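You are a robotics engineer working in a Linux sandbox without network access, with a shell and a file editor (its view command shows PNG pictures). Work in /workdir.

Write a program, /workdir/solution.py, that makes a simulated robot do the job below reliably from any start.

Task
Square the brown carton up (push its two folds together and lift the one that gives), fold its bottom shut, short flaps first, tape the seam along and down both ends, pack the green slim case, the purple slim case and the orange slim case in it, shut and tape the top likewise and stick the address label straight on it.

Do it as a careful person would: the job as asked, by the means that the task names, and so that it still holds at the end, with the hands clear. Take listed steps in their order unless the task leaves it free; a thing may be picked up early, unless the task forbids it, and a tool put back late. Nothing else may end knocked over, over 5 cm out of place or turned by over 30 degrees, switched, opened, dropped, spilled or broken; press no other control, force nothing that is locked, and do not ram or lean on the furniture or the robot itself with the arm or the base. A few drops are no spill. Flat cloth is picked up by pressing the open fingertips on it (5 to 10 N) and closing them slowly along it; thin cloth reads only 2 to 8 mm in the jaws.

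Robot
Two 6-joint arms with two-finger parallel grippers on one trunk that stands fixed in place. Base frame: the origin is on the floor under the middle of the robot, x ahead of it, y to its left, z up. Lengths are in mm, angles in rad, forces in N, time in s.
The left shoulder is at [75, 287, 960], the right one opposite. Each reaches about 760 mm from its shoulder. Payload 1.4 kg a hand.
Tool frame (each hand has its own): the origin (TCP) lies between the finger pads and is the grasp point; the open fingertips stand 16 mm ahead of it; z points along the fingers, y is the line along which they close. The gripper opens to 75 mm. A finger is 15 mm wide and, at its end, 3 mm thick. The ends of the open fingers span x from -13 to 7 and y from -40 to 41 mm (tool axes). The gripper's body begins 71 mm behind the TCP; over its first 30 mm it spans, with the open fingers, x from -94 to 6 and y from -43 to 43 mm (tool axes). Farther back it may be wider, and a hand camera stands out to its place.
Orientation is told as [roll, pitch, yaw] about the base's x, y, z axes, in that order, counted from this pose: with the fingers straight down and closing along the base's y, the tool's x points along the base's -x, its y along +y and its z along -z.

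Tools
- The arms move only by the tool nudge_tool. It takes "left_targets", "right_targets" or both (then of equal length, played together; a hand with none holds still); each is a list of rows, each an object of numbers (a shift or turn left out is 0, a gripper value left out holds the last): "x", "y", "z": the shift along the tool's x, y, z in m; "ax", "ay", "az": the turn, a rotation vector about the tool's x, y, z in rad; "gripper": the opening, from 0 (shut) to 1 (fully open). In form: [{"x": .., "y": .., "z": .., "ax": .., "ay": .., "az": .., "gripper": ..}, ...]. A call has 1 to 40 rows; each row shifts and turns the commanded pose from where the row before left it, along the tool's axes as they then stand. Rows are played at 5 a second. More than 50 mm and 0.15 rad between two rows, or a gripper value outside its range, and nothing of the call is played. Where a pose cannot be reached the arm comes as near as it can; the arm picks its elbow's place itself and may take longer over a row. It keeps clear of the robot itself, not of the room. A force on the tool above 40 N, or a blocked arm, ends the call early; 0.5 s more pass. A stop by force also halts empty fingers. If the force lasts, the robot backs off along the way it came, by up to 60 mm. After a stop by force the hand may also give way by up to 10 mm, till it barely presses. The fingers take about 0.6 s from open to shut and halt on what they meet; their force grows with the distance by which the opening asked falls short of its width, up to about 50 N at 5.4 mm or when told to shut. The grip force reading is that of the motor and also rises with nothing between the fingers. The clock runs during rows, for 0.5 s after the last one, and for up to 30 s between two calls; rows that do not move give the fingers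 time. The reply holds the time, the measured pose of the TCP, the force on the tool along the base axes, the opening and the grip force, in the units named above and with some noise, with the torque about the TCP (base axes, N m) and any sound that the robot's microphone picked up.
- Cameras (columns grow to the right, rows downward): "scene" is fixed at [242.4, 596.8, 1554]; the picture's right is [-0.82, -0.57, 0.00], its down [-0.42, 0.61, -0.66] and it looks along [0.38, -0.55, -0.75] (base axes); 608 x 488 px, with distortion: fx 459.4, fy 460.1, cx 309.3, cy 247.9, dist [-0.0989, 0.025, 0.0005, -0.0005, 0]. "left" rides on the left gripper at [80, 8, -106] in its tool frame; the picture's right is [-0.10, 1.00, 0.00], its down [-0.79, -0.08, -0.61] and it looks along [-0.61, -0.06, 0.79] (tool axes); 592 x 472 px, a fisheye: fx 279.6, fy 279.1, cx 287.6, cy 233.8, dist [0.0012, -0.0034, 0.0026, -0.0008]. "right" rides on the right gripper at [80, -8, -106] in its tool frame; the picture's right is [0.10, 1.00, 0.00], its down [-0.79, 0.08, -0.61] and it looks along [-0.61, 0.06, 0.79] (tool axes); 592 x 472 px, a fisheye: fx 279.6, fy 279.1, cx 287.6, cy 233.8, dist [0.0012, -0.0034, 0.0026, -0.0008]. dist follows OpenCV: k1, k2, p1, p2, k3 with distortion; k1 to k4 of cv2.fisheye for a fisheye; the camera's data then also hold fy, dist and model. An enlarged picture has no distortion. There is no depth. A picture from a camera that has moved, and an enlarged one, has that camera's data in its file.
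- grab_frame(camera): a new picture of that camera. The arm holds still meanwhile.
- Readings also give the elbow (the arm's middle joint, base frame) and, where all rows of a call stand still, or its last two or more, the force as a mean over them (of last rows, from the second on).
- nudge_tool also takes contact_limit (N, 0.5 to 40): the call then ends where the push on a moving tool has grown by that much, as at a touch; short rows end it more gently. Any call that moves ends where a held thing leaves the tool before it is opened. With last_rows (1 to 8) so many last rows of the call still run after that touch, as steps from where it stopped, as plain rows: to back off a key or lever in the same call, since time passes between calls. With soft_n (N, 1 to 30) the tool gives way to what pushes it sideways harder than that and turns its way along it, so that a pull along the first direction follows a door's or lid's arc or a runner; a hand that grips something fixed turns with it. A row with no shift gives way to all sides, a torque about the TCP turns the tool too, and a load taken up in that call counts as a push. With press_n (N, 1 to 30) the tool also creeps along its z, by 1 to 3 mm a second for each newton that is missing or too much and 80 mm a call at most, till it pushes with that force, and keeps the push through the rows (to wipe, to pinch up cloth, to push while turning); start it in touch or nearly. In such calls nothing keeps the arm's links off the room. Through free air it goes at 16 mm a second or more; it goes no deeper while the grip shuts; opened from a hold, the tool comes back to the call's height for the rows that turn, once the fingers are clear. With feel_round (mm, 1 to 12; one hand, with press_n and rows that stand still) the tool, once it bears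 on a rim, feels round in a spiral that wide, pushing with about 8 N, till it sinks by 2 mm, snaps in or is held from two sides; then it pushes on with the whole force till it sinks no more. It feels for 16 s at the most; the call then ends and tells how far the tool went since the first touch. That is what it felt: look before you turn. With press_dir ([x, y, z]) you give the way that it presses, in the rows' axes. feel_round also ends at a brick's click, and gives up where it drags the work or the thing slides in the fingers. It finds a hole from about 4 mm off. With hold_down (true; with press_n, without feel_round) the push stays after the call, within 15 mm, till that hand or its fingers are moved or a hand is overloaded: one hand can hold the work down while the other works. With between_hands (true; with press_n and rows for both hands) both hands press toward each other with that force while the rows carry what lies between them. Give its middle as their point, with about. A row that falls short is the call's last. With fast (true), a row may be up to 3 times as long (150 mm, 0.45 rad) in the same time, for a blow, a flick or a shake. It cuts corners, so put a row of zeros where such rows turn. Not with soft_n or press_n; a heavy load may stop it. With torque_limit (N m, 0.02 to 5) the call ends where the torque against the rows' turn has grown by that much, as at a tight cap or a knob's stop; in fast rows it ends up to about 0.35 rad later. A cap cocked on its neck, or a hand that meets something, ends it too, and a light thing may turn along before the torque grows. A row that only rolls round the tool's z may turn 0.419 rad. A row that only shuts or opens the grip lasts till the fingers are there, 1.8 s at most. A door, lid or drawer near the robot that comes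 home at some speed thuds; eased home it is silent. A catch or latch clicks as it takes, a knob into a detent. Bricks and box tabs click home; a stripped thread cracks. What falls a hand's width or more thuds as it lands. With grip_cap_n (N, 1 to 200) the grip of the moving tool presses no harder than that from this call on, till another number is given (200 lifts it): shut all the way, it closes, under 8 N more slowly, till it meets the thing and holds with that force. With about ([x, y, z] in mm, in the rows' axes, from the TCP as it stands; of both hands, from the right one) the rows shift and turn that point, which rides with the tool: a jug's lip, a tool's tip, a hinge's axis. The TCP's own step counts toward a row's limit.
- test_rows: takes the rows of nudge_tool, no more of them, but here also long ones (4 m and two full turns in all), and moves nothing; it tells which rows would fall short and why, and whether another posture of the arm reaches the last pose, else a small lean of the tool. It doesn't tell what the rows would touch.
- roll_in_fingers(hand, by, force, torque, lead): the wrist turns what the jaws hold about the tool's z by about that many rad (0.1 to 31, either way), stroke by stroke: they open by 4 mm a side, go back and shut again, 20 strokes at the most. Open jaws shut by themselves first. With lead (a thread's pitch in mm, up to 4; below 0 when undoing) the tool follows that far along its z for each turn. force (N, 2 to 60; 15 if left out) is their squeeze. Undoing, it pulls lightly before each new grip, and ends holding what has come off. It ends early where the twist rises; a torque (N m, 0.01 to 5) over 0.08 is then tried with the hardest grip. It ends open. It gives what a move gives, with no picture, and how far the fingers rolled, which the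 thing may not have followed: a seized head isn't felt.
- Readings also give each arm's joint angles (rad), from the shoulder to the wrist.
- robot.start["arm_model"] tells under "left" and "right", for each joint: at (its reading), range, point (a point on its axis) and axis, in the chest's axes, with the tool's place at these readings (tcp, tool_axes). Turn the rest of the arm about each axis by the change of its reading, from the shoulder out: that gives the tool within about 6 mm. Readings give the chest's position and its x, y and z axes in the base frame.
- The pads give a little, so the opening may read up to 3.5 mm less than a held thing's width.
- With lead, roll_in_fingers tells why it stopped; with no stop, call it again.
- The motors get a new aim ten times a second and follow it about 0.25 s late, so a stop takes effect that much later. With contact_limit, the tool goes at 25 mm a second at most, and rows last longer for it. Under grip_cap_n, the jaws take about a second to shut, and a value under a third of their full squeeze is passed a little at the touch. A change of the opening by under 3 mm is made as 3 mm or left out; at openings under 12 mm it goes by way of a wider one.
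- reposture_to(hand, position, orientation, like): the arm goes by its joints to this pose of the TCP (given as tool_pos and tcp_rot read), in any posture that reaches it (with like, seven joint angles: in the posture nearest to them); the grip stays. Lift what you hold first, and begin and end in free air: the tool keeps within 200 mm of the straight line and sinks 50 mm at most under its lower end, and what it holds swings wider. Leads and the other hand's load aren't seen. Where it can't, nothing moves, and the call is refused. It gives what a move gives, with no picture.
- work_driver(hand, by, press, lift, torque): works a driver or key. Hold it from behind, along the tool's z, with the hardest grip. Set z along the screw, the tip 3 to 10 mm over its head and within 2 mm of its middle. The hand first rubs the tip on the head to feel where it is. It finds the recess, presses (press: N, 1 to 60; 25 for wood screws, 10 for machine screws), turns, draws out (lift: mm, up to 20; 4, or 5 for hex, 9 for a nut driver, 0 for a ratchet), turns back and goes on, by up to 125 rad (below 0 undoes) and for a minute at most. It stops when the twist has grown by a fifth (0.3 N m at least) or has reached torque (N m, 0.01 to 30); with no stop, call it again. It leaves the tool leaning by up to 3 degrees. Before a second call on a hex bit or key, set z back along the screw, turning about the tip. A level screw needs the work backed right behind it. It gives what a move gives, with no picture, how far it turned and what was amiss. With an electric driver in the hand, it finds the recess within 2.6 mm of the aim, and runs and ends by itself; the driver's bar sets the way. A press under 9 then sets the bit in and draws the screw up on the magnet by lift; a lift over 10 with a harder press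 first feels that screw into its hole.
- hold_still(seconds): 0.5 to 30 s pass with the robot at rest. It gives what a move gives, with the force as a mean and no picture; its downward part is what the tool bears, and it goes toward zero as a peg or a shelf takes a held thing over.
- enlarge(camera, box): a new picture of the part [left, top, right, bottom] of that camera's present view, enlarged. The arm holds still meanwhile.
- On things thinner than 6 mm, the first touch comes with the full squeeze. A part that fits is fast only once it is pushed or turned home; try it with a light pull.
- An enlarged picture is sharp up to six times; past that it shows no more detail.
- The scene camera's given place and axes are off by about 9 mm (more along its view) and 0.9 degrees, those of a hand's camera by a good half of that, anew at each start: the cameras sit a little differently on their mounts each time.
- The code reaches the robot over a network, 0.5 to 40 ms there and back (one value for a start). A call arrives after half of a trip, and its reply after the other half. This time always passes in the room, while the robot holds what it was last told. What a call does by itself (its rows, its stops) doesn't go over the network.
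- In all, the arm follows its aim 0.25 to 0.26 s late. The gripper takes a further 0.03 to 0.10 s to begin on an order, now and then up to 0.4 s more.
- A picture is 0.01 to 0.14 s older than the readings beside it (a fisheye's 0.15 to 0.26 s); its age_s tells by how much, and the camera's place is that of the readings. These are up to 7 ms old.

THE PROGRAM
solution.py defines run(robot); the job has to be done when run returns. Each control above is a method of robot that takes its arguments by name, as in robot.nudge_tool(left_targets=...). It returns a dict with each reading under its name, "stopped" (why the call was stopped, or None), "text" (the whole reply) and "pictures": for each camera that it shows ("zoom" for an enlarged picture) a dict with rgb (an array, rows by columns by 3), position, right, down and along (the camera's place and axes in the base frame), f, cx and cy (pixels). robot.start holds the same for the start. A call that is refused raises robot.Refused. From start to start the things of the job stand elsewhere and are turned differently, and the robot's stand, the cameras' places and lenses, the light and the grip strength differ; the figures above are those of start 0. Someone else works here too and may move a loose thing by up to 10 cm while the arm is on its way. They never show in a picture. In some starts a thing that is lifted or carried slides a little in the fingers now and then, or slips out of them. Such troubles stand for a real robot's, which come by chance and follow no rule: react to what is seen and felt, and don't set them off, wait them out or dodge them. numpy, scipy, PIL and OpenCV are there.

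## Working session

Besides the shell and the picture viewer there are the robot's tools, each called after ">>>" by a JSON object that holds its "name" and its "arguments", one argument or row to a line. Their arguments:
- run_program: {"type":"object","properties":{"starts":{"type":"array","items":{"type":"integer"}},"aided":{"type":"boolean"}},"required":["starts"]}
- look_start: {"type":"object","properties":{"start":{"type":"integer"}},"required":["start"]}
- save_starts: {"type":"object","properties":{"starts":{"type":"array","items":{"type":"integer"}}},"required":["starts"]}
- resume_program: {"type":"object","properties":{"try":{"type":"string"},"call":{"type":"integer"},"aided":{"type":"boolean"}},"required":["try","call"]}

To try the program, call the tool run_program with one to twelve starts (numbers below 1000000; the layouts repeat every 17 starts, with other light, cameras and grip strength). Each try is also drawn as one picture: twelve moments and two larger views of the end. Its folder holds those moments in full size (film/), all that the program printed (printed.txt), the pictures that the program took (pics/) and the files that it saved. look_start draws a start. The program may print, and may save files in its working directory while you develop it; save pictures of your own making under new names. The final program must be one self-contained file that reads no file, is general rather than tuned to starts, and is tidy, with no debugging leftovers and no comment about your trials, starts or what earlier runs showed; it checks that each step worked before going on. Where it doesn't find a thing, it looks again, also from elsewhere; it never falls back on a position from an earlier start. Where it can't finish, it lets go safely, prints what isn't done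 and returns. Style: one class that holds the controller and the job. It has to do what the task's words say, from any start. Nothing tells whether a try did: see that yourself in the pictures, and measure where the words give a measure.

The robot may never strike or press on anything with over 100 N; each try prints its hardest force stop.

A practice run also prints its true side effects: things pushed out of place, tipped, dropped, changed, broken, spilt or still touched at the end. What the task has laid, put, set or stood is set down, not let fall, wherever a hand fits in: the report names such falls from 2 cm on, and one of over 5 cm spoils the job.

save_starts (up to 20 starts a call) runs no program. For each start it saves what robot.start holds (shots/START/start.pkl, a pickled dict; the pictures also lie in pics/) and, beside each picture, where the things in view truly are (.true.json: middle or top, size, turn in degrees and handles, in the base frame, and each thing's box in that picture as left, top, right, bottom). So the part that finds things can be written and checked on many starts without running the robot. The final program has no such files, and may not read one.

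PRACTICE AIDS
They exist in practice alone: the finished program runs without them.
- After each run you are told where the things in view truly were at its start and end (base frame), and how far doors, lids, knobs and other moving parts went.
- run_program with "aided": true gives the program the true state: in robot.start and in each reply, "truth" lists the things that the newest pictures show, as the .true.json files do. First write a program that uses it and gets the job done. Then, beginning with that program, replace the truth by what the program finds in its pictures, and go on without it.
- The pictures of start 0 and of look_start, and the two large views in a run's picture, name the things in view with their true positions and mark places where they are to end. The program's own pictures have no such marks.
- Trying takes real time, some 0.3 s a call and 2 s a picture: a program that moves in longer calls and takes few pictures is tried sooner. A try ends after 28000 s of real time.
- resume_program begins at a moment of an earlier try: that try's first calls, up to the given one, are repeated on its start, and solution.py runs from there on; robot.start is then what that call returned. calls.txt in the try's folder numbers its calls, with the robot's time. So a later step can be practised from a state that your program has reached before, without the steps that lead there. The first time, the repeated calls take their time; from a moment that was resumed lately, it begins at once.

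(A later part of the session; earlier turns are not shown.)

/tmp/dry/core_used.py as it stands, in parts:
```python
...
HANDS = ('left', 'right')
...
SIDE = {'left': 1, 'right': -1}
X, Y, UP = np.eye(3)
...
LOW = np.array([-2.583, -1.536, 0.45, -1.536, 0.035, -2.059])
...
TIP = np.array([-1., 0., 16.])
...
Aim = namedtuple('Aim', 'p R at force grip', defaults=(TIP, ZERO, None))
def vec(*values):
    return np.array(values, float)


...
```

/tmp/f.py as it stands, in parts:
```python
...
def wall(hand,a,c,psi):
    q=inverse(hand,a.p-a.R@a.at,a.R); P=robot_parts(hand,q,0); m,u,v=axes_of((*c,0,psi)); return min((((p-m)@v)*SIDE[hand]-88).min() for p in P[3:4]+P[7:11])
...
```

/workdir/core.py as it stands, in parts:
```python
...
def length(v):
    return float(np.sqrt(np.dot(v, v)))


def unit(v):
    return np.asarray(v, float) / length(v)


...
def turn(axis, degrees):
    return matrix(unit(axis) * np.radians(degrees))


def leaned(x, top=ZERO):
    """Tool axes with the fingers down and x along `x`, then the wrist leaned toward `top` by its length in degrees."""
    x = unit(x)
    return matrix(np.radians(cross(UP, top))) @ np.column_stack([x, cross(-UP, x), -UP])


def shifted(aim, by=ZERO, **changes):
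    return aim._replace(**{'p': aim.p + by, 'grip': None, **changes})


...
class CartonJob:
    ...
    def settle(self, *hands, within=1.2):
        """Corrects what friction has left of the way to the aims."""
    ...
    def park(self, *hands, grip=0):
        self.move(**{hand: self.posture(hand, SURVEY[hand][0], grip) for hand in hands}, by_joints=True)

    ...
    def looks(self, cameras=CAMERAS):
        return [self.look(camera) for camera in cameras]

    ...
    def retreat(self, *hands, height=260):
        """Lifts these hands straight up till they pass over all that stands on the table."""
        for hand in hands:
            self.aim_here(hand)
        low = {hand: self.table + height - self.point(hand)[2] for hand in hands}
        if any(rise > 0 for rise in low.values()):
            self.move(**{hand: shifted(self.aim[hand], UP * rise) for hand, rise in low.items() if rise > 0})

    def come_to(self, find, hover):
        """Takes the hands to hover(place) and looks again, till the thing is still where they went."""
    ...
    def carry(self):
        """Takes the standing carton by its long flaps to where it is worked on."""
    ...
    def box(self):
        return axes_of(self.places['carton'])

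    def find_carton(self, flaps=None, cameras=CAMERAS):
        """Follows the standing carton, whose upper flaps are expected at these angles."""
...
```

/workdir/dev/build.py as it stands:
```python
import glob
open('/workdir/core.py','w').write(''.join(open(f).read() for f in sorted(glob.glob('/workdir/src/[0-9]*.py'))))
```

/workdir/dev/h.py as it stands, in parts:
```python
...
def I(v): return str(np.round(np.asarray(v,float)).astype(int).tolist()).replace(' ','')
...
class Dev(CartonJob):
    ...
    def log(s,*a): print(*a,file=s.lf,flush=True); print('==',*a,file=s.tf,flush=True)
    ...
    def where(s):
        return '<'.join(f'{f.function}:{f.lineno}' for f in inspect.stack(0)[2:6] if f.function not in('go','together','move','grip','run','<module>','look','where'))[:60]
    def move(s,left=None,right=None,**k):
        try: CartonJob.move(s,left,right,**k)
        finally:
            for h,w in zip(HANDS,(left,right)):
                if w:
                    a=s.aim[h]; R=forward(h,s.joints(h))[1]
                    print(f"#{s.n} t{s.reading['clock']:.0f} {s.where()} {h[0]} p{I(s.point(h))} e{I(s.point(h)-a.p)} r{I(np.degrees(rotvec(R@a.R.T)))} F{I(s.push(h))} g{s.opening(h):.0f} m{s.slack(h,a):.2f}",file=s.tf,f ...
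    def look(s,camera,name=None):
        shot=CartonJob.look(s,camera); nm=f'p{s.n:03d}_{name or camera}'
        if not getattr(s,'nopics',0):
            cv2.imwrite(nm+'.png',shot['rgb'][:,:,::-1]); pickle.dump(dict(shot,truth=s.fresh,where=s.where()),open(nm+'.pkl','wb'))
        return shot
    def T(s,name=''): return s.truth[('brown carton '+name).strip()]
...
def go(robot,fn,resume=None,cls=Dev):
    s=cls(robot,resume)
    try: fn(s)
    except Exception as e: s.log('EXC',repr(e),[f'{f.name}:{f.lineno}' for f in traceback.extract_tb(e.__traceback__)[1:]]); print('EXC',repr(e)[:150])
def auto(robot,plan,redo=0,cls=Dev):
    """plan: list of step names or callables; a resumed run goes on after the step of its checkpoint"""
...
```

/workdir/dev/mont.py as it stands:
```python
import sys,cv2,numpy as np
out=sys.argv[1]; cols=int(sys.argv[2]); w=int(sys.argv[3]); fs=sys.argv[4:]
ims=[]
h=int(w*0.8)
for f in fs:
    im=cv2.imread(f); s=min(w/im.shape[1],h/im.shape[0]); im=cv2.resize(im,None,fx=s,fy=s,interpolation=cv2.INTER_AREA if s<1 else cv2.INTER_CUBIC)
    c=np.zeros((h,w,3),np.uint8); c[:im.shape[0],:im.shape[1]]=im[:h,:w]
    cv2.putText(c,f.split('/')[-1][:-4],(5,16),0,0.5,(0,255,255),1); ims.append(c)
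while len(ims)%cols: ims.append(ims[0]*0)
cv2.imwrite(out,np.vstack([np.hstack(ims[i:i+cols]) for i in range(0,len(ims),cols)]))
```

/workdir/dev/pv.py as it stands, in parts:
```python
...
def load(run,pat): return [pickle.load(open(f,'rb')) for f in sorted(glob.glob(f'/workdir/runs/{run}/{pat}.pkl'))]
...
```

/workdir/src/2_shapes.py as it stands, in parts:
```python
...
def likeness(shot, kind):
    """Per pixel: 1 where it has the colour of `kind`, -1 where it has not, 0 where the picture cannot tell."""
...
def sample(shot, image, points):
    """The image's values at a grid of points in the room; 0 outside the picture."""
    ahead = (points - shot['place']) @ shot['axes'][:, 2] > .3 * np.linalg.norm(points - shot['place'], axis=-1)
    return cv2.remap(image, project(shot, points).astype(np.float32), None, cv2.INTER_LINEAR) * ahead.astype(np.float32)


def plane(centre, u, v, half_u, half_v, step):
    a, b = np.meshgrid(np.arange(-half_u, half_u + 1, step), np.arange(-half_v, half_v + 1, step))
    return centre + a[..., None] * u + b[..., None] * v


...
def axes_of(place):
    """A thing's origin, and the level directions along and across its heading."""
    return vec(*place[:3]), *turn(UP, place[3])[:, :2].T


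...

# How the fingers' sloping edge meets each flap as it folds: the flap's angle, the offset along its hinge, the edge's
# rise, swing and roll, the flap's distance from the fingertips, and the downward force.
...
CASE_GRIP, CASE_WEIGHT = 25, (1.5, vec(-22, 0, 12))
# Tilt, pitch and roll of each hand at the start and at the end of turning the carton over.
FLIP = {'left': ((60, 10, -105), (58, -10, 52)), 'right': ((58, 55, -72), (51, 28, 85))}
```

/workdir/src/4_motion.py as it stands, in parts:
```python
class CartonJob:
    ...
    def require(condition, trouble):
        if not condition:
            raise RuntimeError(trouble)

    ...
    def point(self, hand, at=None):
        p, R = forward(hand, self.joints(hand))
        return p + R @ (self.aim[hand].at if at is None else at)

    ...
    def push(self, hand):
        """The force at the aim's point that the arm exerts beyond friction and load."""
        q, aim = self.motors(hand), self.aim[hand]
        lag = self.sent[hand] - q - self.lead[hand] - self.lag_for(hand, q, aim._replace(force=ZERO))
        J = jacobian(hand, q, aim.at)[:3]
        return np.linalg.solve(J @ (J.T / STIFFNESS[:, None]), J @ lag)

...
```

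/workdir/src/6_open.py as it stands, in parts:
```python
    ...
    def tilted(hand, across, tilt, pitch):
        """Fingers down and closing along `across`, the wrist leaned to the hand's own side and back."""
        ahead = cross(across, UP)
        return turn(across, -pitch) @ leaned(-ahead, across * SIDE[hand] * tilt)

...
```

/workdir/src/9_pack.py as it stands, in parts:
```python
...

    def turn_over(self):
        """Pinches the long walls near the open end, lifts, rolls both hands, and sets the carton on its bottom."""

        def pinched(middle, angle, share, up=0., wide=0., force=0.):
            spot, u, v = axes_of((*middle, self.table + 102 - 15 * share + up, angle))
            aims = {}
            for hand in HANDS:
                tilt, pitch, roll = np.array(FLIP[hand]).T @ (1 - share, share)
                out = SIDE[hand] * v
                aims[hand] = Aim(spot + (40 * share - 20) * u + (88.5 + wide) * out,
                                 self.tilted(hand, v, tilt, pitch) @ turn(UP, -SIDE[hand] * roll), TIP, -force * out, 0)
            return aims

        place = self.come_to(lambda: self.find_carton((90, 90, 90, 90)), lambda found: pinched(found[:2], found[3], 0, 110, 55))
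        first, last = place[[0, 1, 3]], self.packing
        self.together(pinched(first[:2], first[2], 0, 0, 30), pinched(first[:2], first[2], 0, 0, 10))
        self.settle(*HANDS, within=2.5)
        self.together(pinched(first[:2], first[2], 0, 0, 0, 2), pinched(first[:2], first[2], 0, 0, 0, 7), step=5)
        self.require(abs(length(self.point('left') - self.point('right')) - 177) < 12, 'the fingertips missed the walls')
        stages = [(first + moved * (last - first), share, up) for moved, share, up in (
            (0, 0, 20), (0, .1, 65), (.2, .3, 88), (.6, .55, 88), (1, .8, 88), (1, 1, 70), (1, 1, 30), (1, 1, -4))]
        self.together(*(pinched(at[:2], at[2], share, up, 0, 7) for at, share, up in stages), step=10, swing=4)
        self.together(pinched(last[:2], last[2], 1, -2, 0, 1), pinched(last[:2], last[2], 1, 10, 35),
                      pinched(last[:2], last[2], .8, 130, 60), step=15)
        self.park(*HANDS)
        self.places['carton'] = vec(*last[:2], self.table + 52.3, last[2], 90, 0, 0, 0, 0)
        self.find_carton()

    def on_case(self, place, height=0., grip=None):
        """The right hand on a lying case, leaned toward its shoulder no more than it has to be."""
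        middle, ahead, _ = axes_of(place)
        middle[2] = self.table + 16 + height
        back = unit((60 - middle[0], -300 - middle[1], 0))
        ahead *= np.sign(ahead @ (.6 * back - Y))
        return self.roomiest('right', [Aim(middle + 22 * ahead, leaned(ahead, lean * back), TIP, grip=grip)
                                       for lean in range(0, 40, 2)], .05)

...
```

```bash
cd /workdir; dev/L
```

```text
--- 089_start4
resumed ('086_start4', 405) 0.00
0 7 TRUE [404,34,876,24] B ['[5,-9,-2]', '[-4,5,1]'] ['[0,2,1]', '[2,-1,-3]'] 183.7
0 12 TRUE [404,33,876,24] B ['[6,-12,0]', '[-7,9,2]'] ['[1,3,-1]', '[4,-2,-5]'] 185.8
0 18 TRUE [402,32,877,25] B ['[9,-18,0]', '[-9,15,0]'] ['[-2,3,-3]', '[6,-1,2]'] 186.4
0.5 7 TRUE [413,38,876,22] B ['[2,-6,1]', '[-3,6,0]'] ['[3,2,-2]', '[1,1,3]'] 179.5
0.5 12 TRUE [413,37,901,20] B ['[4,-11,1]', '[-5,11,1]'] ['[4,2,-2]', '[-3,-1,-4]'] 180.0
CK 442 test TRUE [412,36,876,21] B l90 r90 f90 b90 sq90 T l0 r1 f1 b1 t693
```

```bash
cd /workdir
python3 - <<'E'
p='src/2_shapes.py'; s=open(p).read()
s=s.replace("{'left': ((60, 10, -105), (58, -10, 52)), 'right': ((58, 55, -72), (51, 28, 85))}","{'left': ((68, 3, -95), (58, -10, 52)), 'right': ((66, 35, -62), (53, 25, 85))}")
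open(p,'w').write(s)
p='src/9_pack.py'; s=open(p).read()
s=s.replace("0, 0, 0, 7), step=5)","0, 0, 0, 16), step=5)").replace("share, up, 0, 7) for","share, up, 0, 16) for").replace("(88.5 + wide)","(90 + wide)")
s=s.replace("110, 55))","110, 55))").replace("- 177) < 12","- 180) < 12")
open(p,'w').write(s)
E
cat > solution.py <<'E'
import sys; sys.path.insert(0,'/workdir/dev')
from h import *
class St(Dev):
    def together(s,*st,**k):
        for x in st:
            Dev.together(s,x,**k)
            if len(st)>4:
                s.looks(('scene','left')); f,k_,l,r=(vec(*s.T(n)['centre']) for n in('','back wall','left wall','right wall')); d=l-r
                s.log(I((f+k_)/2),'rot %.0f'%np.degrees(np.arctan2(-d[2],d[0]*1.05)),[I(s.push(h)) for h in HANDS],[I(s.point(h)) for h in HANDS]); s.require(max(length(s.point(h)-s.aim[h].p) for h in HANDS)<30,'lost')
def pre(s): s.packing=vec(385,15,0)
def run(robot): auto(robot,[0,pre,'turn_over'],cls=St)
E
```

```text
(no output)
```

>>> {"name": "resume_program", "arguments": {
  "try": "085_start4",
  "call": 405,
  "aided": true
}}

```text
start 4: the program ran to its end; ended at 658 s after 22 calls; force stops 0; side effects: none; picture: runs/090_start4/film.png
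truly, at the start (base frame, mm): brown carton middle [435.0, 235.0, 742.0], turned -90.0 degrees; green slim case middle [317.0, -175.0, 759.0], turned -90.0 degrees; brown carton inside top [390.0, 235.0, 828.0], turned -90.0 degrees; purple slim case middle [401.0, -175.0, 759.0], turned -90.0 degrees; orange slim case middle [485.0, -175.0, 759.0], turned -90.0 degrees; address label middle [605.0, -180.0, 815.0], turned -90.0 degrees; brown carton right bottom flap middle [345.0, 40.0, 745.0], turned to -0.0 degrees (shut 90.0, open 0.0); brown carton back bottom flap middle [341.0, 65.0, 752.0], turned to 0.0 degrees (shut 90.0, open 0.0); brown carton back wall middle [435.0, 65.0, 752.0], turned to 178.0 degrees (shut 90.0, open 0.0); brown carton front bottom flap middle [341.0, 235.0, 742.0], turned to 0.0 degrees (shut 90.0, open 0.0); brown carton left bottom flap middle [345.0, 260.0, 749.0], turned to 0.0 degrees (shut 90.0, open 0.0); brown carton back top flap middle [529.0, 65.0, 752.0], turned to 0.0 degrees (shut 90.0, open 0.0); brown carton left wall middle [435.0, 260.0, 749.0], turned to 2.0 degrees (shut 90.0, open 0.0); label feeder middle [631.0, -180.0, 777.0], turned -90.0 degrees; brown carton front top flap middle [529.0, 235.0, 742.0], turned to 0.0 degrees (shut 90.0, open 0.0); brown carton left top flap middle [525.0, 260.0, 749.0], turned to 0.0 degrees (shut 90.0, open 0.0)
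truly, at the end (base frame, mm): brown carton middle [375.0, 103.0, 876.0], turned -160.0 degrees; green slim case middle [317.0, -175.0, 759.0], turned -90.0 degrees; orange slim case middle [485.0, -175.0, 759.0], turned -90.0 degrees; address label middle [605.0, -180.0, 815.0], turned -90.0 degrees; brown carton back bottom flap middle [419.0, -20.0, 927.0], turned to 90.0 degrees (shut 90.0, open 0.0); brown carton front bottom flap middle [390.0, 62.0, 927.0], turned to 90.1 degrees (shut 90.0, open 0.0); brown carton right bottom flap middle [340.0, -2.0, 923.0], turned to 89.9 degrees (shut 90.0, open 0.0); brown carton back wall middle [433.0, -61.0, 876.0], turned to 90.2 degrees (shut 90.0, open 0.0); brown carton right wall middle [299.0, -17.0, 876.0], turned to 89.8 degrees (shut 90.0, open 0.0); brown carton left bottom flap middle [469.0, 44.0, 923.0], turned to 89.9 degrees (shut 90.0, open 0.0); brown carton left wall middle [509.0, 58.0, 876.0], turned to 89.8 degrees (shut 90.0, open 0.0); brown carton front top flap middle [375.0, 102.0, 783.0], turned to 0.8 degrees (shut 90.0, open 0.0); brown carton back top flap middle [433.0, -60.0, 783.0], turned to 1.5 degrees (shut 90.0, open 0.0); brown carton left top flap middle [509.0, 58.0, 787.0], turned to 0.0 degrees (shut 90.0, open 0.0); label feeder middle [631.0, -180.0, 777.0], turned -90.0 degrees; red tape gun middle [364.0, 424.0, 769.0], turned 99.0 degrees
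truly, parts that move: brown carton right bottom flap turns from 90 (shut) to 0 (open) degrees: -0 at the start, -0 to 89.9 on the way, 89.9 at the end; brown carton back bottom flap turns from 90 (shut) to 0 (open) degrees: 0 at the start, 0 to 90 on the way, 90 at the end; brown carton back wall turns from 90 (shut) to 0 (open) degrees: 178 at the start, 90.2 to 178 on the way, 90.2 at the end; brown carton front bottom flap turns from 90 (shut) to 0 (open) degrees: 0 at the start, 0 to 90.2 on the way, 90.1 at the end; brown carton left bottom flap turns from 90 (shut) to 0 (open) degrees: 0 at the start, 0 to 89.9 on the way, 89.9 at the end; brown carton back top flap turns from 90 (shut) to 0 (open) degrees: 0 at the start, 0 to 1.6 on the way, 1.5 at the end; brown carton left wall turns from 90 (shut) to 0 (open) degrees: 2 at the start, 2 to 89.8 on the way, 89.8 at the end; brown carton front top flap turns from 90 (shut) to 0 (open) degrees: 0 at the start, 0 to 0.8 on the way, 0.8 at the end
EXC RuntimeError('lost')
```

```bash
cd /workdir; dev/L; python3 dev/mont.py dev/a.png 4 400 $(ls runs/090_start4/p*scene.png | tail -n +3 | head -8)
```

```text
--- 090_start4
resumed ('086_start4', 405) 0.00
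CK 405 pre TRUE [404,36,876,24] B l90 r90 f90 b90 sq90 T l0 r1 f1 b1 t638
[404,32,876] rot -0 ['[9,-18,-2]', '[-7,15,-1]'] ['[345,107,863]', '[424,-57,864]']
[404,32,876] rot -0 ['[7,-16,0]', '[-7,16,-2]'] ['[352,110,906]', '[427,-56,910]']
[404,21,876] rot -0 ['[0,1,0]', '[-1,0,0]'] ['[363,83,956]', '[376,-16,950]']
EXC RuntimeError('lost') ['main:90', 'turn_over:1322', 'together:9', 'require:511']
```

View /workdir/dev/a.png

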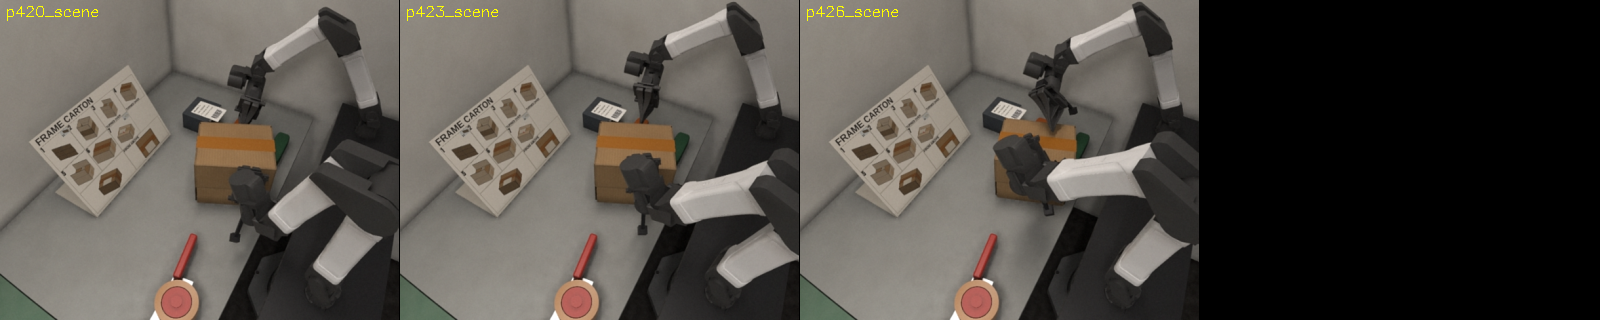

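```bash
cd /workdir
cat > solution.py <<'E'
import sys; sys.path.insert(0,'/workdir/dev')
from h import *
def test(s):
    def P(tilt,roll,up=0.,wide=0.,force=0.,du=0,h=125,dp=0):
        spot,u,v=axes_of((*pl[:2],s.table+h+up,pl[3])); A={}
        for hand in HANDS:
            out=SIDE[hand]*v
            A[hand]=Aim(spot+du*u+(90+wide)*out,s.tilted(hand,v,tilt,(5 if hand=='left' else 35)+dp)@turn(UP,-SIDE[hand]*roll),TIP,-force*out,0)
        return A
    def rot():
        f,k_,l,r=(vec(*s.T(n)['centre']) for n in('','back wall','left wall','right wall')); d=l-r
        return I((f+k_)/2)+' rot %.0f'%np.degrees(np.arctan2(-d[2],d[0]*1.05))
    pl=s.find_carton((90,90,90,90)); s.move(**P(60,20,90,55),by_joints=True); best=None
    for tilt,roll in((60,20),(60,50),(45,50),(45,10)):
      for f in(4,7,11):
        s.together(P(tilt,roll,0,25),P(tilt,roll,0,8)); s.together(P(tilt,roll,0,0,2),P(tilt,roll,0,0,f),step=5)
        s.together(P(tilt,roll,25,0,f),step=8); s.look('scene')
        s.log(tilt,roll,f,rot(),[I(s.push(h)) for h in HANDS],'%.1f'%length(s.point('left')-s.point('right')))
        z=s.T()['centre'][2]
        s.together(P(tilt,roll,0,0,f),P(tilt,roll,0,0,1),P(tilt,roll,0,25),step=8)
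        if z>890: best=min(best or (99,),(f,-tilt,roll)); break
    f,tilt,roll=best; tilt=-tilt; f+=4; pl=s.find_carton((90,90,90,90),('scene',)); k=dict(du=-22,h=102)
    s.together(P(tilt,roll,0,25,**k),P(tilt,roll,0,8,**k)); s.together(P(tilt,roll,0,0,2,**k),P(tilt,roll,0,0,f,**k),step=5)
    for up in(30,60,90,90,40,-15):
        s.together(P(tilt,roll,up,0,f,**k),step=8); s.look('scene'); s.log(up,rot())
    s.together(P(tilt,roll,-15,0,1,**k),P(tilt,roll,0,35,**k))
def run(robot): auto(robot,[0,test])
E
```

```text
(no output)
```

>>> {"name": "resume_program", "arguments": {
  "try": "085_start4",
  "call": 405,
  "aided": true
}}

```text
start 4: the program ran to its end; ended at 732 s after 70 calls; force stops 0; side effects: none; picture: runs/091_start4/film.png
truly, at the start (base frame, mm): brown carton middle [435.0, 235.0, 742.0], turned -90.0 degrees; green slim case middle [317.0, -175.0, 759.0], turned -90.0 degrees; brown carton inside top [390.0, 235.0, 828.0], turned -90.0 degrees; purple slim case middle [401.0, -175.0, 759.0], turned -90.0 degrees; orange slim case middle [485.0, -175.0, 759.0], turned -90.0 degrees; address label middle [605.0, -180.0, 815.0], turned -90.0 degrees; brown carton right bottom flap middle [345.0, 40.0, 745.0], turned to -0.0 degrees (shut 90.0, open 0.0); brown carton back bottom flap middle [341.0, 65.0, 752.0], turned to 0.0 degrees (shut 90.0, open 0.0); brown carton back wall middle [435.0, 65.0, 752.0], turned to 178.0 degrees (shut 90.0, open 0.0); brown carton front bottom flap middle [341.0, 235.0, 742.0], turned to 0.0 degrees (shut 90.0, open 0.0); brown carton left bottom flap middle [345.0, 260.0, 749.0], turned to 0.0 degrees (shut 90.0, open 0.0); brown carton back top flap middle [529.0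, 65.0, 752.0], turned to 0.0 degrees (shut 90.0, open 0.0); brown carton left wall middle [435.0, 260.0, 749.0], turned to 2.0 degrees (shut 90.0, open 0.0); label feeder middle [631.0, -180.0, 777.0], turned -90.0 degrees; brown carton front top flap middle [529.0, 235.0, 742.0], turned to 0.0 degrees (shut 90.0, open 0.0); brown carton left top flap middle [525.0, 260.0, 749.0], turned to 0.0 degrees (shut 90.0, open 0.0)
truly, at the end (base frame, mm): brown carton middle [360.0, 106.0, 792.0], turned 29.0 degrees; green slim case middle [317.0, -177.0, 759.0], turned -90.0 degrees; purple slim case middle [401.0, -175.0, 759.0], turned -90.0 degrees; orange slim case middle [485.0, -175.0, 759.0], turned -90.0 degrees; address label middle [605.0, -180.0, 815.0], turned -90.0 degrees; brown carton front top flap middle [360.0, 106.0, 886.0], turned to 0.6 degrees (shut 90.0, open 0.0); brown carton back top flap middle [444.0, -46.0, 886.0], turned to 0.5 degrees (shut 90.0, open 0.0); brown carton back wall middle [444.0, -46.0, 793.0], turned to 90.3 degrees (shut 90.0, open 0.0); brown carton front bottom flap middle [381.0, 68.0, 742.0], turned to 90.0 degrees (shut 90.0, open 0.0); brown carton back bottom flap middle [423.0, -8.0, 742.0], turned to 90.0 degrees (shut 90.0, open 0.0); brown carton left top flap middle [304.0, -24.0, 882.0], turned to 0.5 degrees (shut 90.0, open 0.0); brown carton left wall middle [304.0, -24.0, 792.0], turned to 89.7 degrees (shut 90.0, open 0.0); brown carton left bottom flap middle [342.0, -3.0, 746.0], turned to 89.7 degrees (shut 90.0, open 0.0); brown carton right top flap middle [500.0, 84.0, 882.0], turned to 0.4 degrees (shut 90.0, open 0.0); brown carton right bottom flap middle [462.0, 63.0, 746.0], turned to 89.7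 degrees (shut 90.0, open 0.0); brown carton right wall middle [500.0, 83.0, 792.0], turned to 89.7 degrees (shut 90.0, open 0.0)
truly, parts that move: brown carton right bottom flap turns from 90 (shut) to 0 (open) degrees: -0 at the start, -0 to 89.9 on the way, 89.7 at the end; brown carton back bottom flap turns from 90 (shut) to 0 (open) degrees: 0 at the start, 0 to 90 on the way, 90 at the end; brown carton back wall turns from 90 (shut) to 0 (open) degrees: 178 at the start, 90.2 to 178 on the way, 90.3 at the end; brown carton front bottom flap turns from 90 (shut) to 0 (open) degrees: 0 at the start, 0 to 90.2 on the way, 90 at the end; brown carton left bottom flap turns from 90 (shut) to 0 (open) degrees: 0 at the start, 0 to 89.9 on the way, 89.7 at the end; brown carton back top flap turns from 90 (shut) to 0 (open) degrees: 0 at the start, 0 to 1.6 on the way, 0.5 at the end; brown carton left wall turns from 90 (shut) to 0 (open) degrees: 2 at the start, 2 to 89.8 on the way, 89.7 at the end; brown carton front top flap turns from 90 (shut) to 0 (open) degrees: 0 at the start, 0 to 0.7 on the way, 0.6 at the end
```

```bash
cd /workdir; dev/L
```

```text
--- 091_start4
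resumed ('090_start4', 405) 0.00
60 20 4 [404,32,876] rot -0 ['[2,-5,-1]', '[-2,3,2]'] 180.7
60 20 7 [404,32,876] rot -0 ['[3,-8,0]', '[-3,5,1]'] 180.8
60 20 11 [404,33,877] rot -0 ['[6,-12,0]', '[-6,8,2]'] 180.2
60 50 4 [404,32,876] rot -0 ['[2,-6,0]', '[-3,3,1]'] 182.9
60 50 7 [404,32,876] rot -0 ['[4,-8,0]', '[-4,6,1]'] 182.8
60 50 11 [406,33,878] rot -0 ['[5,-12,0]', '[-6,9,1]'] 182.0
45 50 4 [406,32,876] rot -0 ['[2,-5,-1]', '[-2,4,1]'] 186.7
45 50 7 [402,30,876] rot -0 ['[4,-8,0]', '[-4,6,2]'] 187.4
45 50 11 [402,30,898] rot 3 ['[7,-13,-1]', '[-5,10,3]'] 187.4
45 10 4 [404,32,898] rot 13 ['[3,-6,-2]', '[-2,3,2]'] 181.5
30 [408,34,898] rot 14
60 [414,38,914] rot 34
90 [360,14,874] rot 148
90 [362,15,870] rot 148
40 [388,22,854] rot 149
-15 [406,31,843] rot 144
CK 475 test TRUE [402,30,792,29] B l90 r90 f90 b90 sq90 T l0 r0 f1 b0 t732
```

```bash
cd /workdir
python3 - <<'E'
p='src/9_pack.py'; s=open(p).read()
a=s.index("    def turn_over"); b=s.index("    def on_case")
s=s[:a]+'''    def turn_over(self):
        """Pinches the long walls under the carton's centre of weight and lifts, so that it swings onto its bottom."""

        def pinched(place, along, height, wide=0., force=0.):
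            spot, u, v = axes_of((*place[:2], self.table + height, place[2]))
            return {hand: Aim(spot + along * u + (90 + wide) * SIDE[hand] * v,
                              self.tilted(hand, v, 43, pitch) @ turn(UP, -SIDE[hand] * 10), TIP, -force * SIDE[hand] * v, 0)
                    for hand, pitch in zip(HANDS, (5, 35))}

        first = self.come_to(lambda: self.find_carton((90, 90, 90, 90))[[0, 1, 3]], lambda found: pinched(found, -16, 200, 55))
        last = self.packing
        self.together(pinched(first, -16, 102, 30), pinched(first, -16, 102, 10))
        self.settle(*HANDS, within=2.5)
        self.together(pinched(first, -16, 102, 0, 2), pinched(first, -16, 102, 0, 9), step=5)
        self.require(abs(length(self.point('left') - self.point('right')) - 180) < 12, 'the fingertips missed the walls')
        for height in (130, 160, 190):
            self.together(pinched(first, -16, height, 0, 9), step=8, rest=2)
            self.require(length(self.point('left') - self.point('right')) > 168, 'the fingertips slid off the walls')
        self.together(pinched((first + last) / 2, -22, 190, 0, 9), pinched(last, -30, 180, 0, 9), step=8, swing=3, rest=4)
        self.together(*(pinched(last, along, height, 0, 9) for along, height in ((-30, 135), (-8, 112), (16, 84))), step=6)
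        self.together(pinched(last, 16, 86, 0, 1), pinched(last, 16, 95, 35), pinched(last, 0, 210, 60), step=15)
        self.park(*HANDS)
        self.places['carton'] = vec(*last[:2], self.table + 52.3, last[2], 90, 0, 0, 0, 0)
        self.find_carton()

'''+s[b:]
open(p,'w').write(s)
p='src/2_shapes.py'; s=open(p).read()
s=s[:s.index("# Tilt, pitch and roll of each hand")]
s=s.replace("# How the fingers' sloping edge meets",'''def tape_shown(shots, top, u, v):
    """For the near end, the seam and the far end, bit by bit: 1 where it shows tape, -1 where bare card, 0 where unseen."""
    maps = [likeness(shot, 'tape') for shot in shots]
    faces = (-u, -UP, (10, 27, 44)), (UP, u, range(-100, 101, 20)), (u, -UP, (10, 27, 44))
    shown = []
    for out, along, places in faces:
        grids = [plane(top + 113.5 * u * (out @ u) + along * place, along, v, 4, 12, 2) for place in places]
        seen = np.array([[sample(shot, image, grid).mean() * (unit(shot['place'] - grid[0, 0]) @ out > .2) for grid in grids]
                         for shot, image in zip(shots, maps)])
        shown.append(np.where(seen.max(0) > .3, seen.max(0), seen.min(0)))
    return shown


# How the fingers' sloping edge meets''')
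open(p,'w').write(s)
p='src/8_tape.py'; s=open(p).read()
s+='''
    def check_tape(self):
        """Looks at the seam and at both ends, and tells whether all of them are taped."""
        self.find_carton((90, 90, 90, 90))
        middle, u, v = self.box()
        top, shots = middle + 52.5 * UP, [self.look('scene')]
        for hand in HANDS:
            out = SIDE[hand] * (u + .5 * v)
            aim = Aim(top + SIDE[hand] * (130 * u + 100 * v) + 20 * UP, leaned(out, 10 * SIDE[hand] * v))
            self.go(hand, shifted(aim, 60 * UP), by_joints=True)
            self.go(hand, aim, rest=2)
            shots.append(self.look(hand))
            self.retreat(hand)
            self.park(hand)
        return all(face.min() > -.3 and face.mean() > .3 for face in tape_shown(shots, top, u, v))
'''
open(p,'w').write(s)
E
python3 dev/build.py; cat > /tmp/v.py <<'E'
import sys,pickle,glob
import core; sys.modules["core_used"]=core
from core import *
np.set_printoptions(precision=1,suppress=True)
for run,ck in(('085',419),('082',356)):
    d=pickle.load(open(f'runs/{run}_start4/ck{ck}.pk','rb')); m,u,v=axes_of(d['places']['carton'])
    sh=[dict(pickle.load(open(f,'rb')),screens=[]) for f in sorted(glob.glob(f'runs/{run}_start4/p*.pkl'))[-3:]]
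    for s in sh: print(s['camera'],tape_shown([s],m+52.5*UP,u,v))
E
dev/py /tmp/v.py; cat > solution.py <<'E'
import sys; sys.path.insert(0,'/workdir/dev')
from h import *
def pre(s): s.packing=vec(385,15,0)
def chk2(s): assert s.T()['centre'][2]<800
def back(s): s.park('right'); s.carry(s.work)
def run(robot): auto(robot,[0,pre,'turn_over',chk2,'pack',back])
E
```

```text
scene [array([ 0.,  0., -0.], dtype=float32), array([1., 1., 1., 1., 1., 1., 1., 1., 1., 1., 1.], dtype=float32), array([-0., -0., -0.], dtype=float32)]
left [array([0., 0., 0.], dtype=float32), array([0. , 0. , 0. , 0. , 0. , 0. , 0. , 0. , 0.9, 1. , 1. ],
      dtype=float32), array([-0.3, -0.6, -0.6], dtype=float32)]
right [array([1., 1., 1.], dtype=float32), array([-0.5,  0.7,  0.8,  0. ,  0. ,  0. ,  0. ,  0. ,  0. ,  0. ,  0. ],
      dtype=float32), array([0., 0., 0.], dtype=float32)]
scene [array([ 0., -0., -0.], dtype=float32), array([1., 1., 1., 1., 1., 1., 1., 1., 1., 1., 1.], dtype=float32), array([-0., -0., -0.], dtype=float32)]
left [array([0., 0., 0.], dtype=float32), array([0. , 0. , 0. , 0. , 0. , 0. , 0. , 0. , 0.8, 1. , 1. ],
      dtype=float32), array([-1., -1., -1.], dtype=float32)]
right [array([1., 1., 1.], dtype=float32), array([-1. ,  0.2,  0.9,  0.1,  0. ,  0. ,  0. ,  0. ,  0. ,  0. ,  0. ],
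      dtype=float32), array([0., 0., 0.], dtype=float32)]
```

>>> {"name": "resume_program", "arguments": {
  "try": "085_start4",
  "call": 405,
  "aided": true
}}

```text
start 4: the program ran to its end; ended at 702 s after 43 calls; force stops 0; side effects: parcel green is still touched; picture: runs/092_start4/film.png
truly, at the start (base frame, mm): brown carton middle [435.0, 235.0, 742.0], turned -90.0 degrees; green slim case middle [317.0, -175.0, 759.0], turned -90.0 degrees; brown carton inside top [390.0, 235.0, 828.0], turned -90.0 degrees; purple slim case middle [401.0, -175.0, 759.0], turned -90.0 degrees; orange slim case middle [485.0, -175.0, 759.0], turned -90.0 degrees; address label middle [605.0, -180.0, 815.0], turned -90.0 degrees; brown carton right bottom flap middle [345.0, 40.0, 745.0], turned to -0.0 degrees (shut 90.0, open 0.0); brown carton back bottom flap middle [341.0, 65.0, 752.0], turned to 0.0 degrees (shut 90.0, open 0.0); brown carton back wall middle [435.0, 65.0, 752.0], turned to 178.0 degrees (shut 90.0, open 0.0); brown carton front bottom flap middle [341.0, 235.0, 742.0], turned to 0.0 degrees (shut 90.0, open 0.0); brown carton left bottom flap middle [345.0, 260.0, 749.0], turned to 0.0 degrees (shut 90.0, open 0.0); brown carton back top flap middle [529.0, 65.0, 752.0], turned to 0.0 degrees (shut 90.0, open 0.0); brown carton left wall middle [435.0, 260.0, 749.0], turned to 2.0 degrees (shut 90.0, open 0.0); label feeder middle [631.0, -180.0, 777.0], turned -90.0 degrees; brown carton front top flap middle [529.0, 235.0, 742.0], turned to 0.0 degrees (shut 90.0, open 0.0); brown carton left top flap middle [525.0, 260.0, 749.0], turned to 0.0 degrees (shut 90.0, open 0.0)
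truly, at the end (base frame, mm): brown carton middle [392.0, 104.0, 792.0], turned -4.0 degrees; green slim case middle [397.0, 55.0, 780.0], turned 179.0 degrees; brown carton inside top [386.0, 18.0, 748.0], turned -4.0 degrees; purple slim case middle [401.0, -175.0, 759.0], turned -90.0 degrees; address label middle [605.0, -180.0, 815.0], turned -90.0 degrees; brown carton front bottom flap middle [389.0, 61.0, 742.0], turned to 90.1 degrees (shut 90.0, open 0.0); brown carton left bottom flap middle [318.0, 22.0, 746.0], turned to 89.8 degrees (shut 90.0, open 0.0); brown carton back bottom flap middle [384.0, -26.0, 742.0], turned to 90.0 degrees (shut 90.0, open 0.0); brown carton right bottom flap middle [455.0, 13.0, 746.0], turned to 89.8 degrees (shut 90.0, open 0.0); brown carton front top flap middle [392.0, 104.0, 886.0], turned to 0.1 degrees (shut 90.0, open 0.0); brown carton left wall middle [275.0, 25.0, 792.0], turned to 89.8 degrees (shut 90.0, open 0.0); brown carton back wall middle [381.0, -69.0, 792.0], turned to 90.2 degrees (shut 90.0, open 0.0); brown carton right wall middle [498.0, 10.0, 792.0], turned to 89.8 degrees (shut 90.0, open 0.0); brown carton left top flap middle [275.0, 25.0, 882.0], turned to 0.0 degrees (shut 90.0, open 0.0); brown carton back top flap middle [381.0, -68.0, 886.0], turned to 1.4 degrees (shut 90.0, open 0.0); brown carton right top flap middle [497.0, 10.0, 882.0], turned to 1.1 degrees (shut 90.0, open 0.0)
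truly, parts that move: brown carton right bottom flap turns from 90 (shut) to 0 (open) degrees: -0 at the start, -0 to 89.9 on the way, 89.8 at the end; brown carton back bottom flap turns from 90 (shut) to 0 (open) degrees: 0 at the start, 0 to 90 on the way, 90 at the end; brown carton back wall turns from 90 (shut) to 0 (open) degrees: 178 at the start, 90.2 to 178 on the way, 90.2 at the end; brown carton front bottom flap turns from 90 (shut) to 0 (open) degrees: 0 at the start, 0 to 90.2 on the way, 90.1 at the end; brown carton left bottom flap turns from 90 (shut) to 0 (open) degrees: 0 at the start, 0 to 89.9 on the way, 89.8 at the end; brown carton back top flap turns from 90 (shut) to 0 (open) degrees: 0 at the start, 0 to 1.6 on the way, 1.4 at the end; brown carton left wall turns from 90 (shut) to 0 (open) degrees: 2 at the start, 2 to 89.8 on the way, 89.8 at the end; brown carton front top flap turns from 90 (shut) to 0 (open) degrees: 0 at the start, 0 to 0.6 on the way, 0.1 at the end
EXC RuntimeError('the green case did not reach the floor')
```

```bash
cd /workdir; dev/L; dev/T 092 413 | grep -v "^== CK\|^follow" | head -90 | cut -c1-110
```

```text
--- 092_start4
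resumed ('090_start4', 405) 0.00
CK 405 pre TRUE [404,36,876,24] B l90 r90 f90 b90 sq90 T l0 r1 f1 b1 t638
CK 426 turn_over TRUE [386,18,792,-4] B l90 r90 f90 b90 sq90 T l0 r1 f1 b1 t669
CK 426 chk2 TRUE [386,18,792,-4] B l90 r90 f90 b90 sq90 T l0 r1 f1 b1 t669
EXC RuntimeError('the green case did not reach the floor') ['main:90', 'pack:1415', 'put_case:1390', 'require:522']
#413 turn_over l p[344,117,840] e[1,0,1] r[0,1,0] F[0,0,0] g0 m0.48
#413 turn_over r p[427,-61,837] e[0,3,-2] r[0,1,0] F[0,-2,1] g0 m0.67
#416 turn_over l p[347,111,839] e[-1,2,0] r[0,1,1] F[5,-10,-1] g0 m0.50
#416 turn_over r p[424,-56,838] e[0,-2,-1] r[-1,0,0] F[-4,9,0] g0 m0.68
#417 turn_over l p[348,110,866] e[1,2,-1] r[0,0,1] F[4,-9,0] g0 m0.55
#417 turn_over r p[425,-56,867] e[1,-1,-1] r[-1,0,0] F[-4,8,0] g0 m0.68
#418 turn_over l p[348,110,897] e[0,2,-1] r[0,1,1] F[4,-9,0] g0 m0.61
#418 turn_over r p[426,-55,899] e[3,-1,1] r[-1,0,0] F[-4,8,0] g0 m0.68
#419 turn_over l p[347,110,926] e[0,1,-1] r[0,0,0] F[4,-9,0] g0 m0.69
#419 turn_over r p[424,-56,929] e[0,-1,1] r[-1,0,0] F[-4,9,-1] g0 m0.68
#420 turn_over l p[355,112,909] e[0,7,-9] r[3,0,0] F[0,-10,2] g0 m0.73
#420 turn_over r p[355,-72,926] e[0,3,9] r[2,-1,1] F[1,11,-3] g0 m0.61
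#421 turn_over l p[403,110,819] e[2,5,-3] r[1,-1,0] F[0,-10,0] g0 m0.73
#421 turn_over r p[397,-74,819] e[-4,1,-2] r[0,1,0] F[0,9,0] g0 m0.64
#422 turn_over l p[384,165,948] e[-1,0,0] r[0,1,-1] F[0,0,0] g0 m0.51
#422 turn_over r p[386,-134,948] e[1,1,0] r[0,0,0] F[-1,-1,1] g0 m0.79
#423 park l p[229,368,1001] e[-2,3,4] r[0,0,0] F[2,0,-3] g0 m0.43
#423 park r p[265,-256,1026] e[-1,1,4] r[0,0,0] F[1,0,-3] g0 m0.34
spot green case [319,-170,735,-90] d[2,5,0] q0.95
#430 come_to r p[320,-192,863] e[2,0,0] r[0,0,0] F[0,0,0] g68 m0.57
spot green case [314,-172,738,-90] d[-3,3,0] q0.87
#434 take_case r p[314,-195,788] e[0,-1,-1] r[0,0,0] F[0,0,1] g68 m0.82
#435 take_case r p[314,-194,755] e[0,0,1] r[0,0,0] F[0,0,-1] g68 m0.78
#436 take_case r p[314,-194,754] e[0,0,1] r[0,0,0] F[0,0,-1] g51 m0.78
#437 take_case r p[315,-194,845] e[1,0,2] r[0,0,-1] F[0,0,-1] g51 m0.65
#438 put_case r p[339,-178,994] e[2,2,2] r[0,0,0] F[0,0,-1] g51 m0.37
#441 put_case r p[375,58,822] e[-1,3,5] r[1,0,0] F[0,0,-1] g51 m0.42
#446 put_case r p[377,60,785] e[2,4,7] r[1,-1,1] F[0,0,-2] g51 m0.52
#447 touch r p[379,59,778] e[3,4,8] r[1,-1,0] F[0,0,-2] g51 m0.54
#448 touch r p[374,56,778] e[-1,1,1] r[0,0,0] F[0,0,-3] g51 m0.52
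== EXC RuntimeError('the green case did not reach the floor') ['main:90', 'pack:1415', 'put_case:1390', 'requi
```

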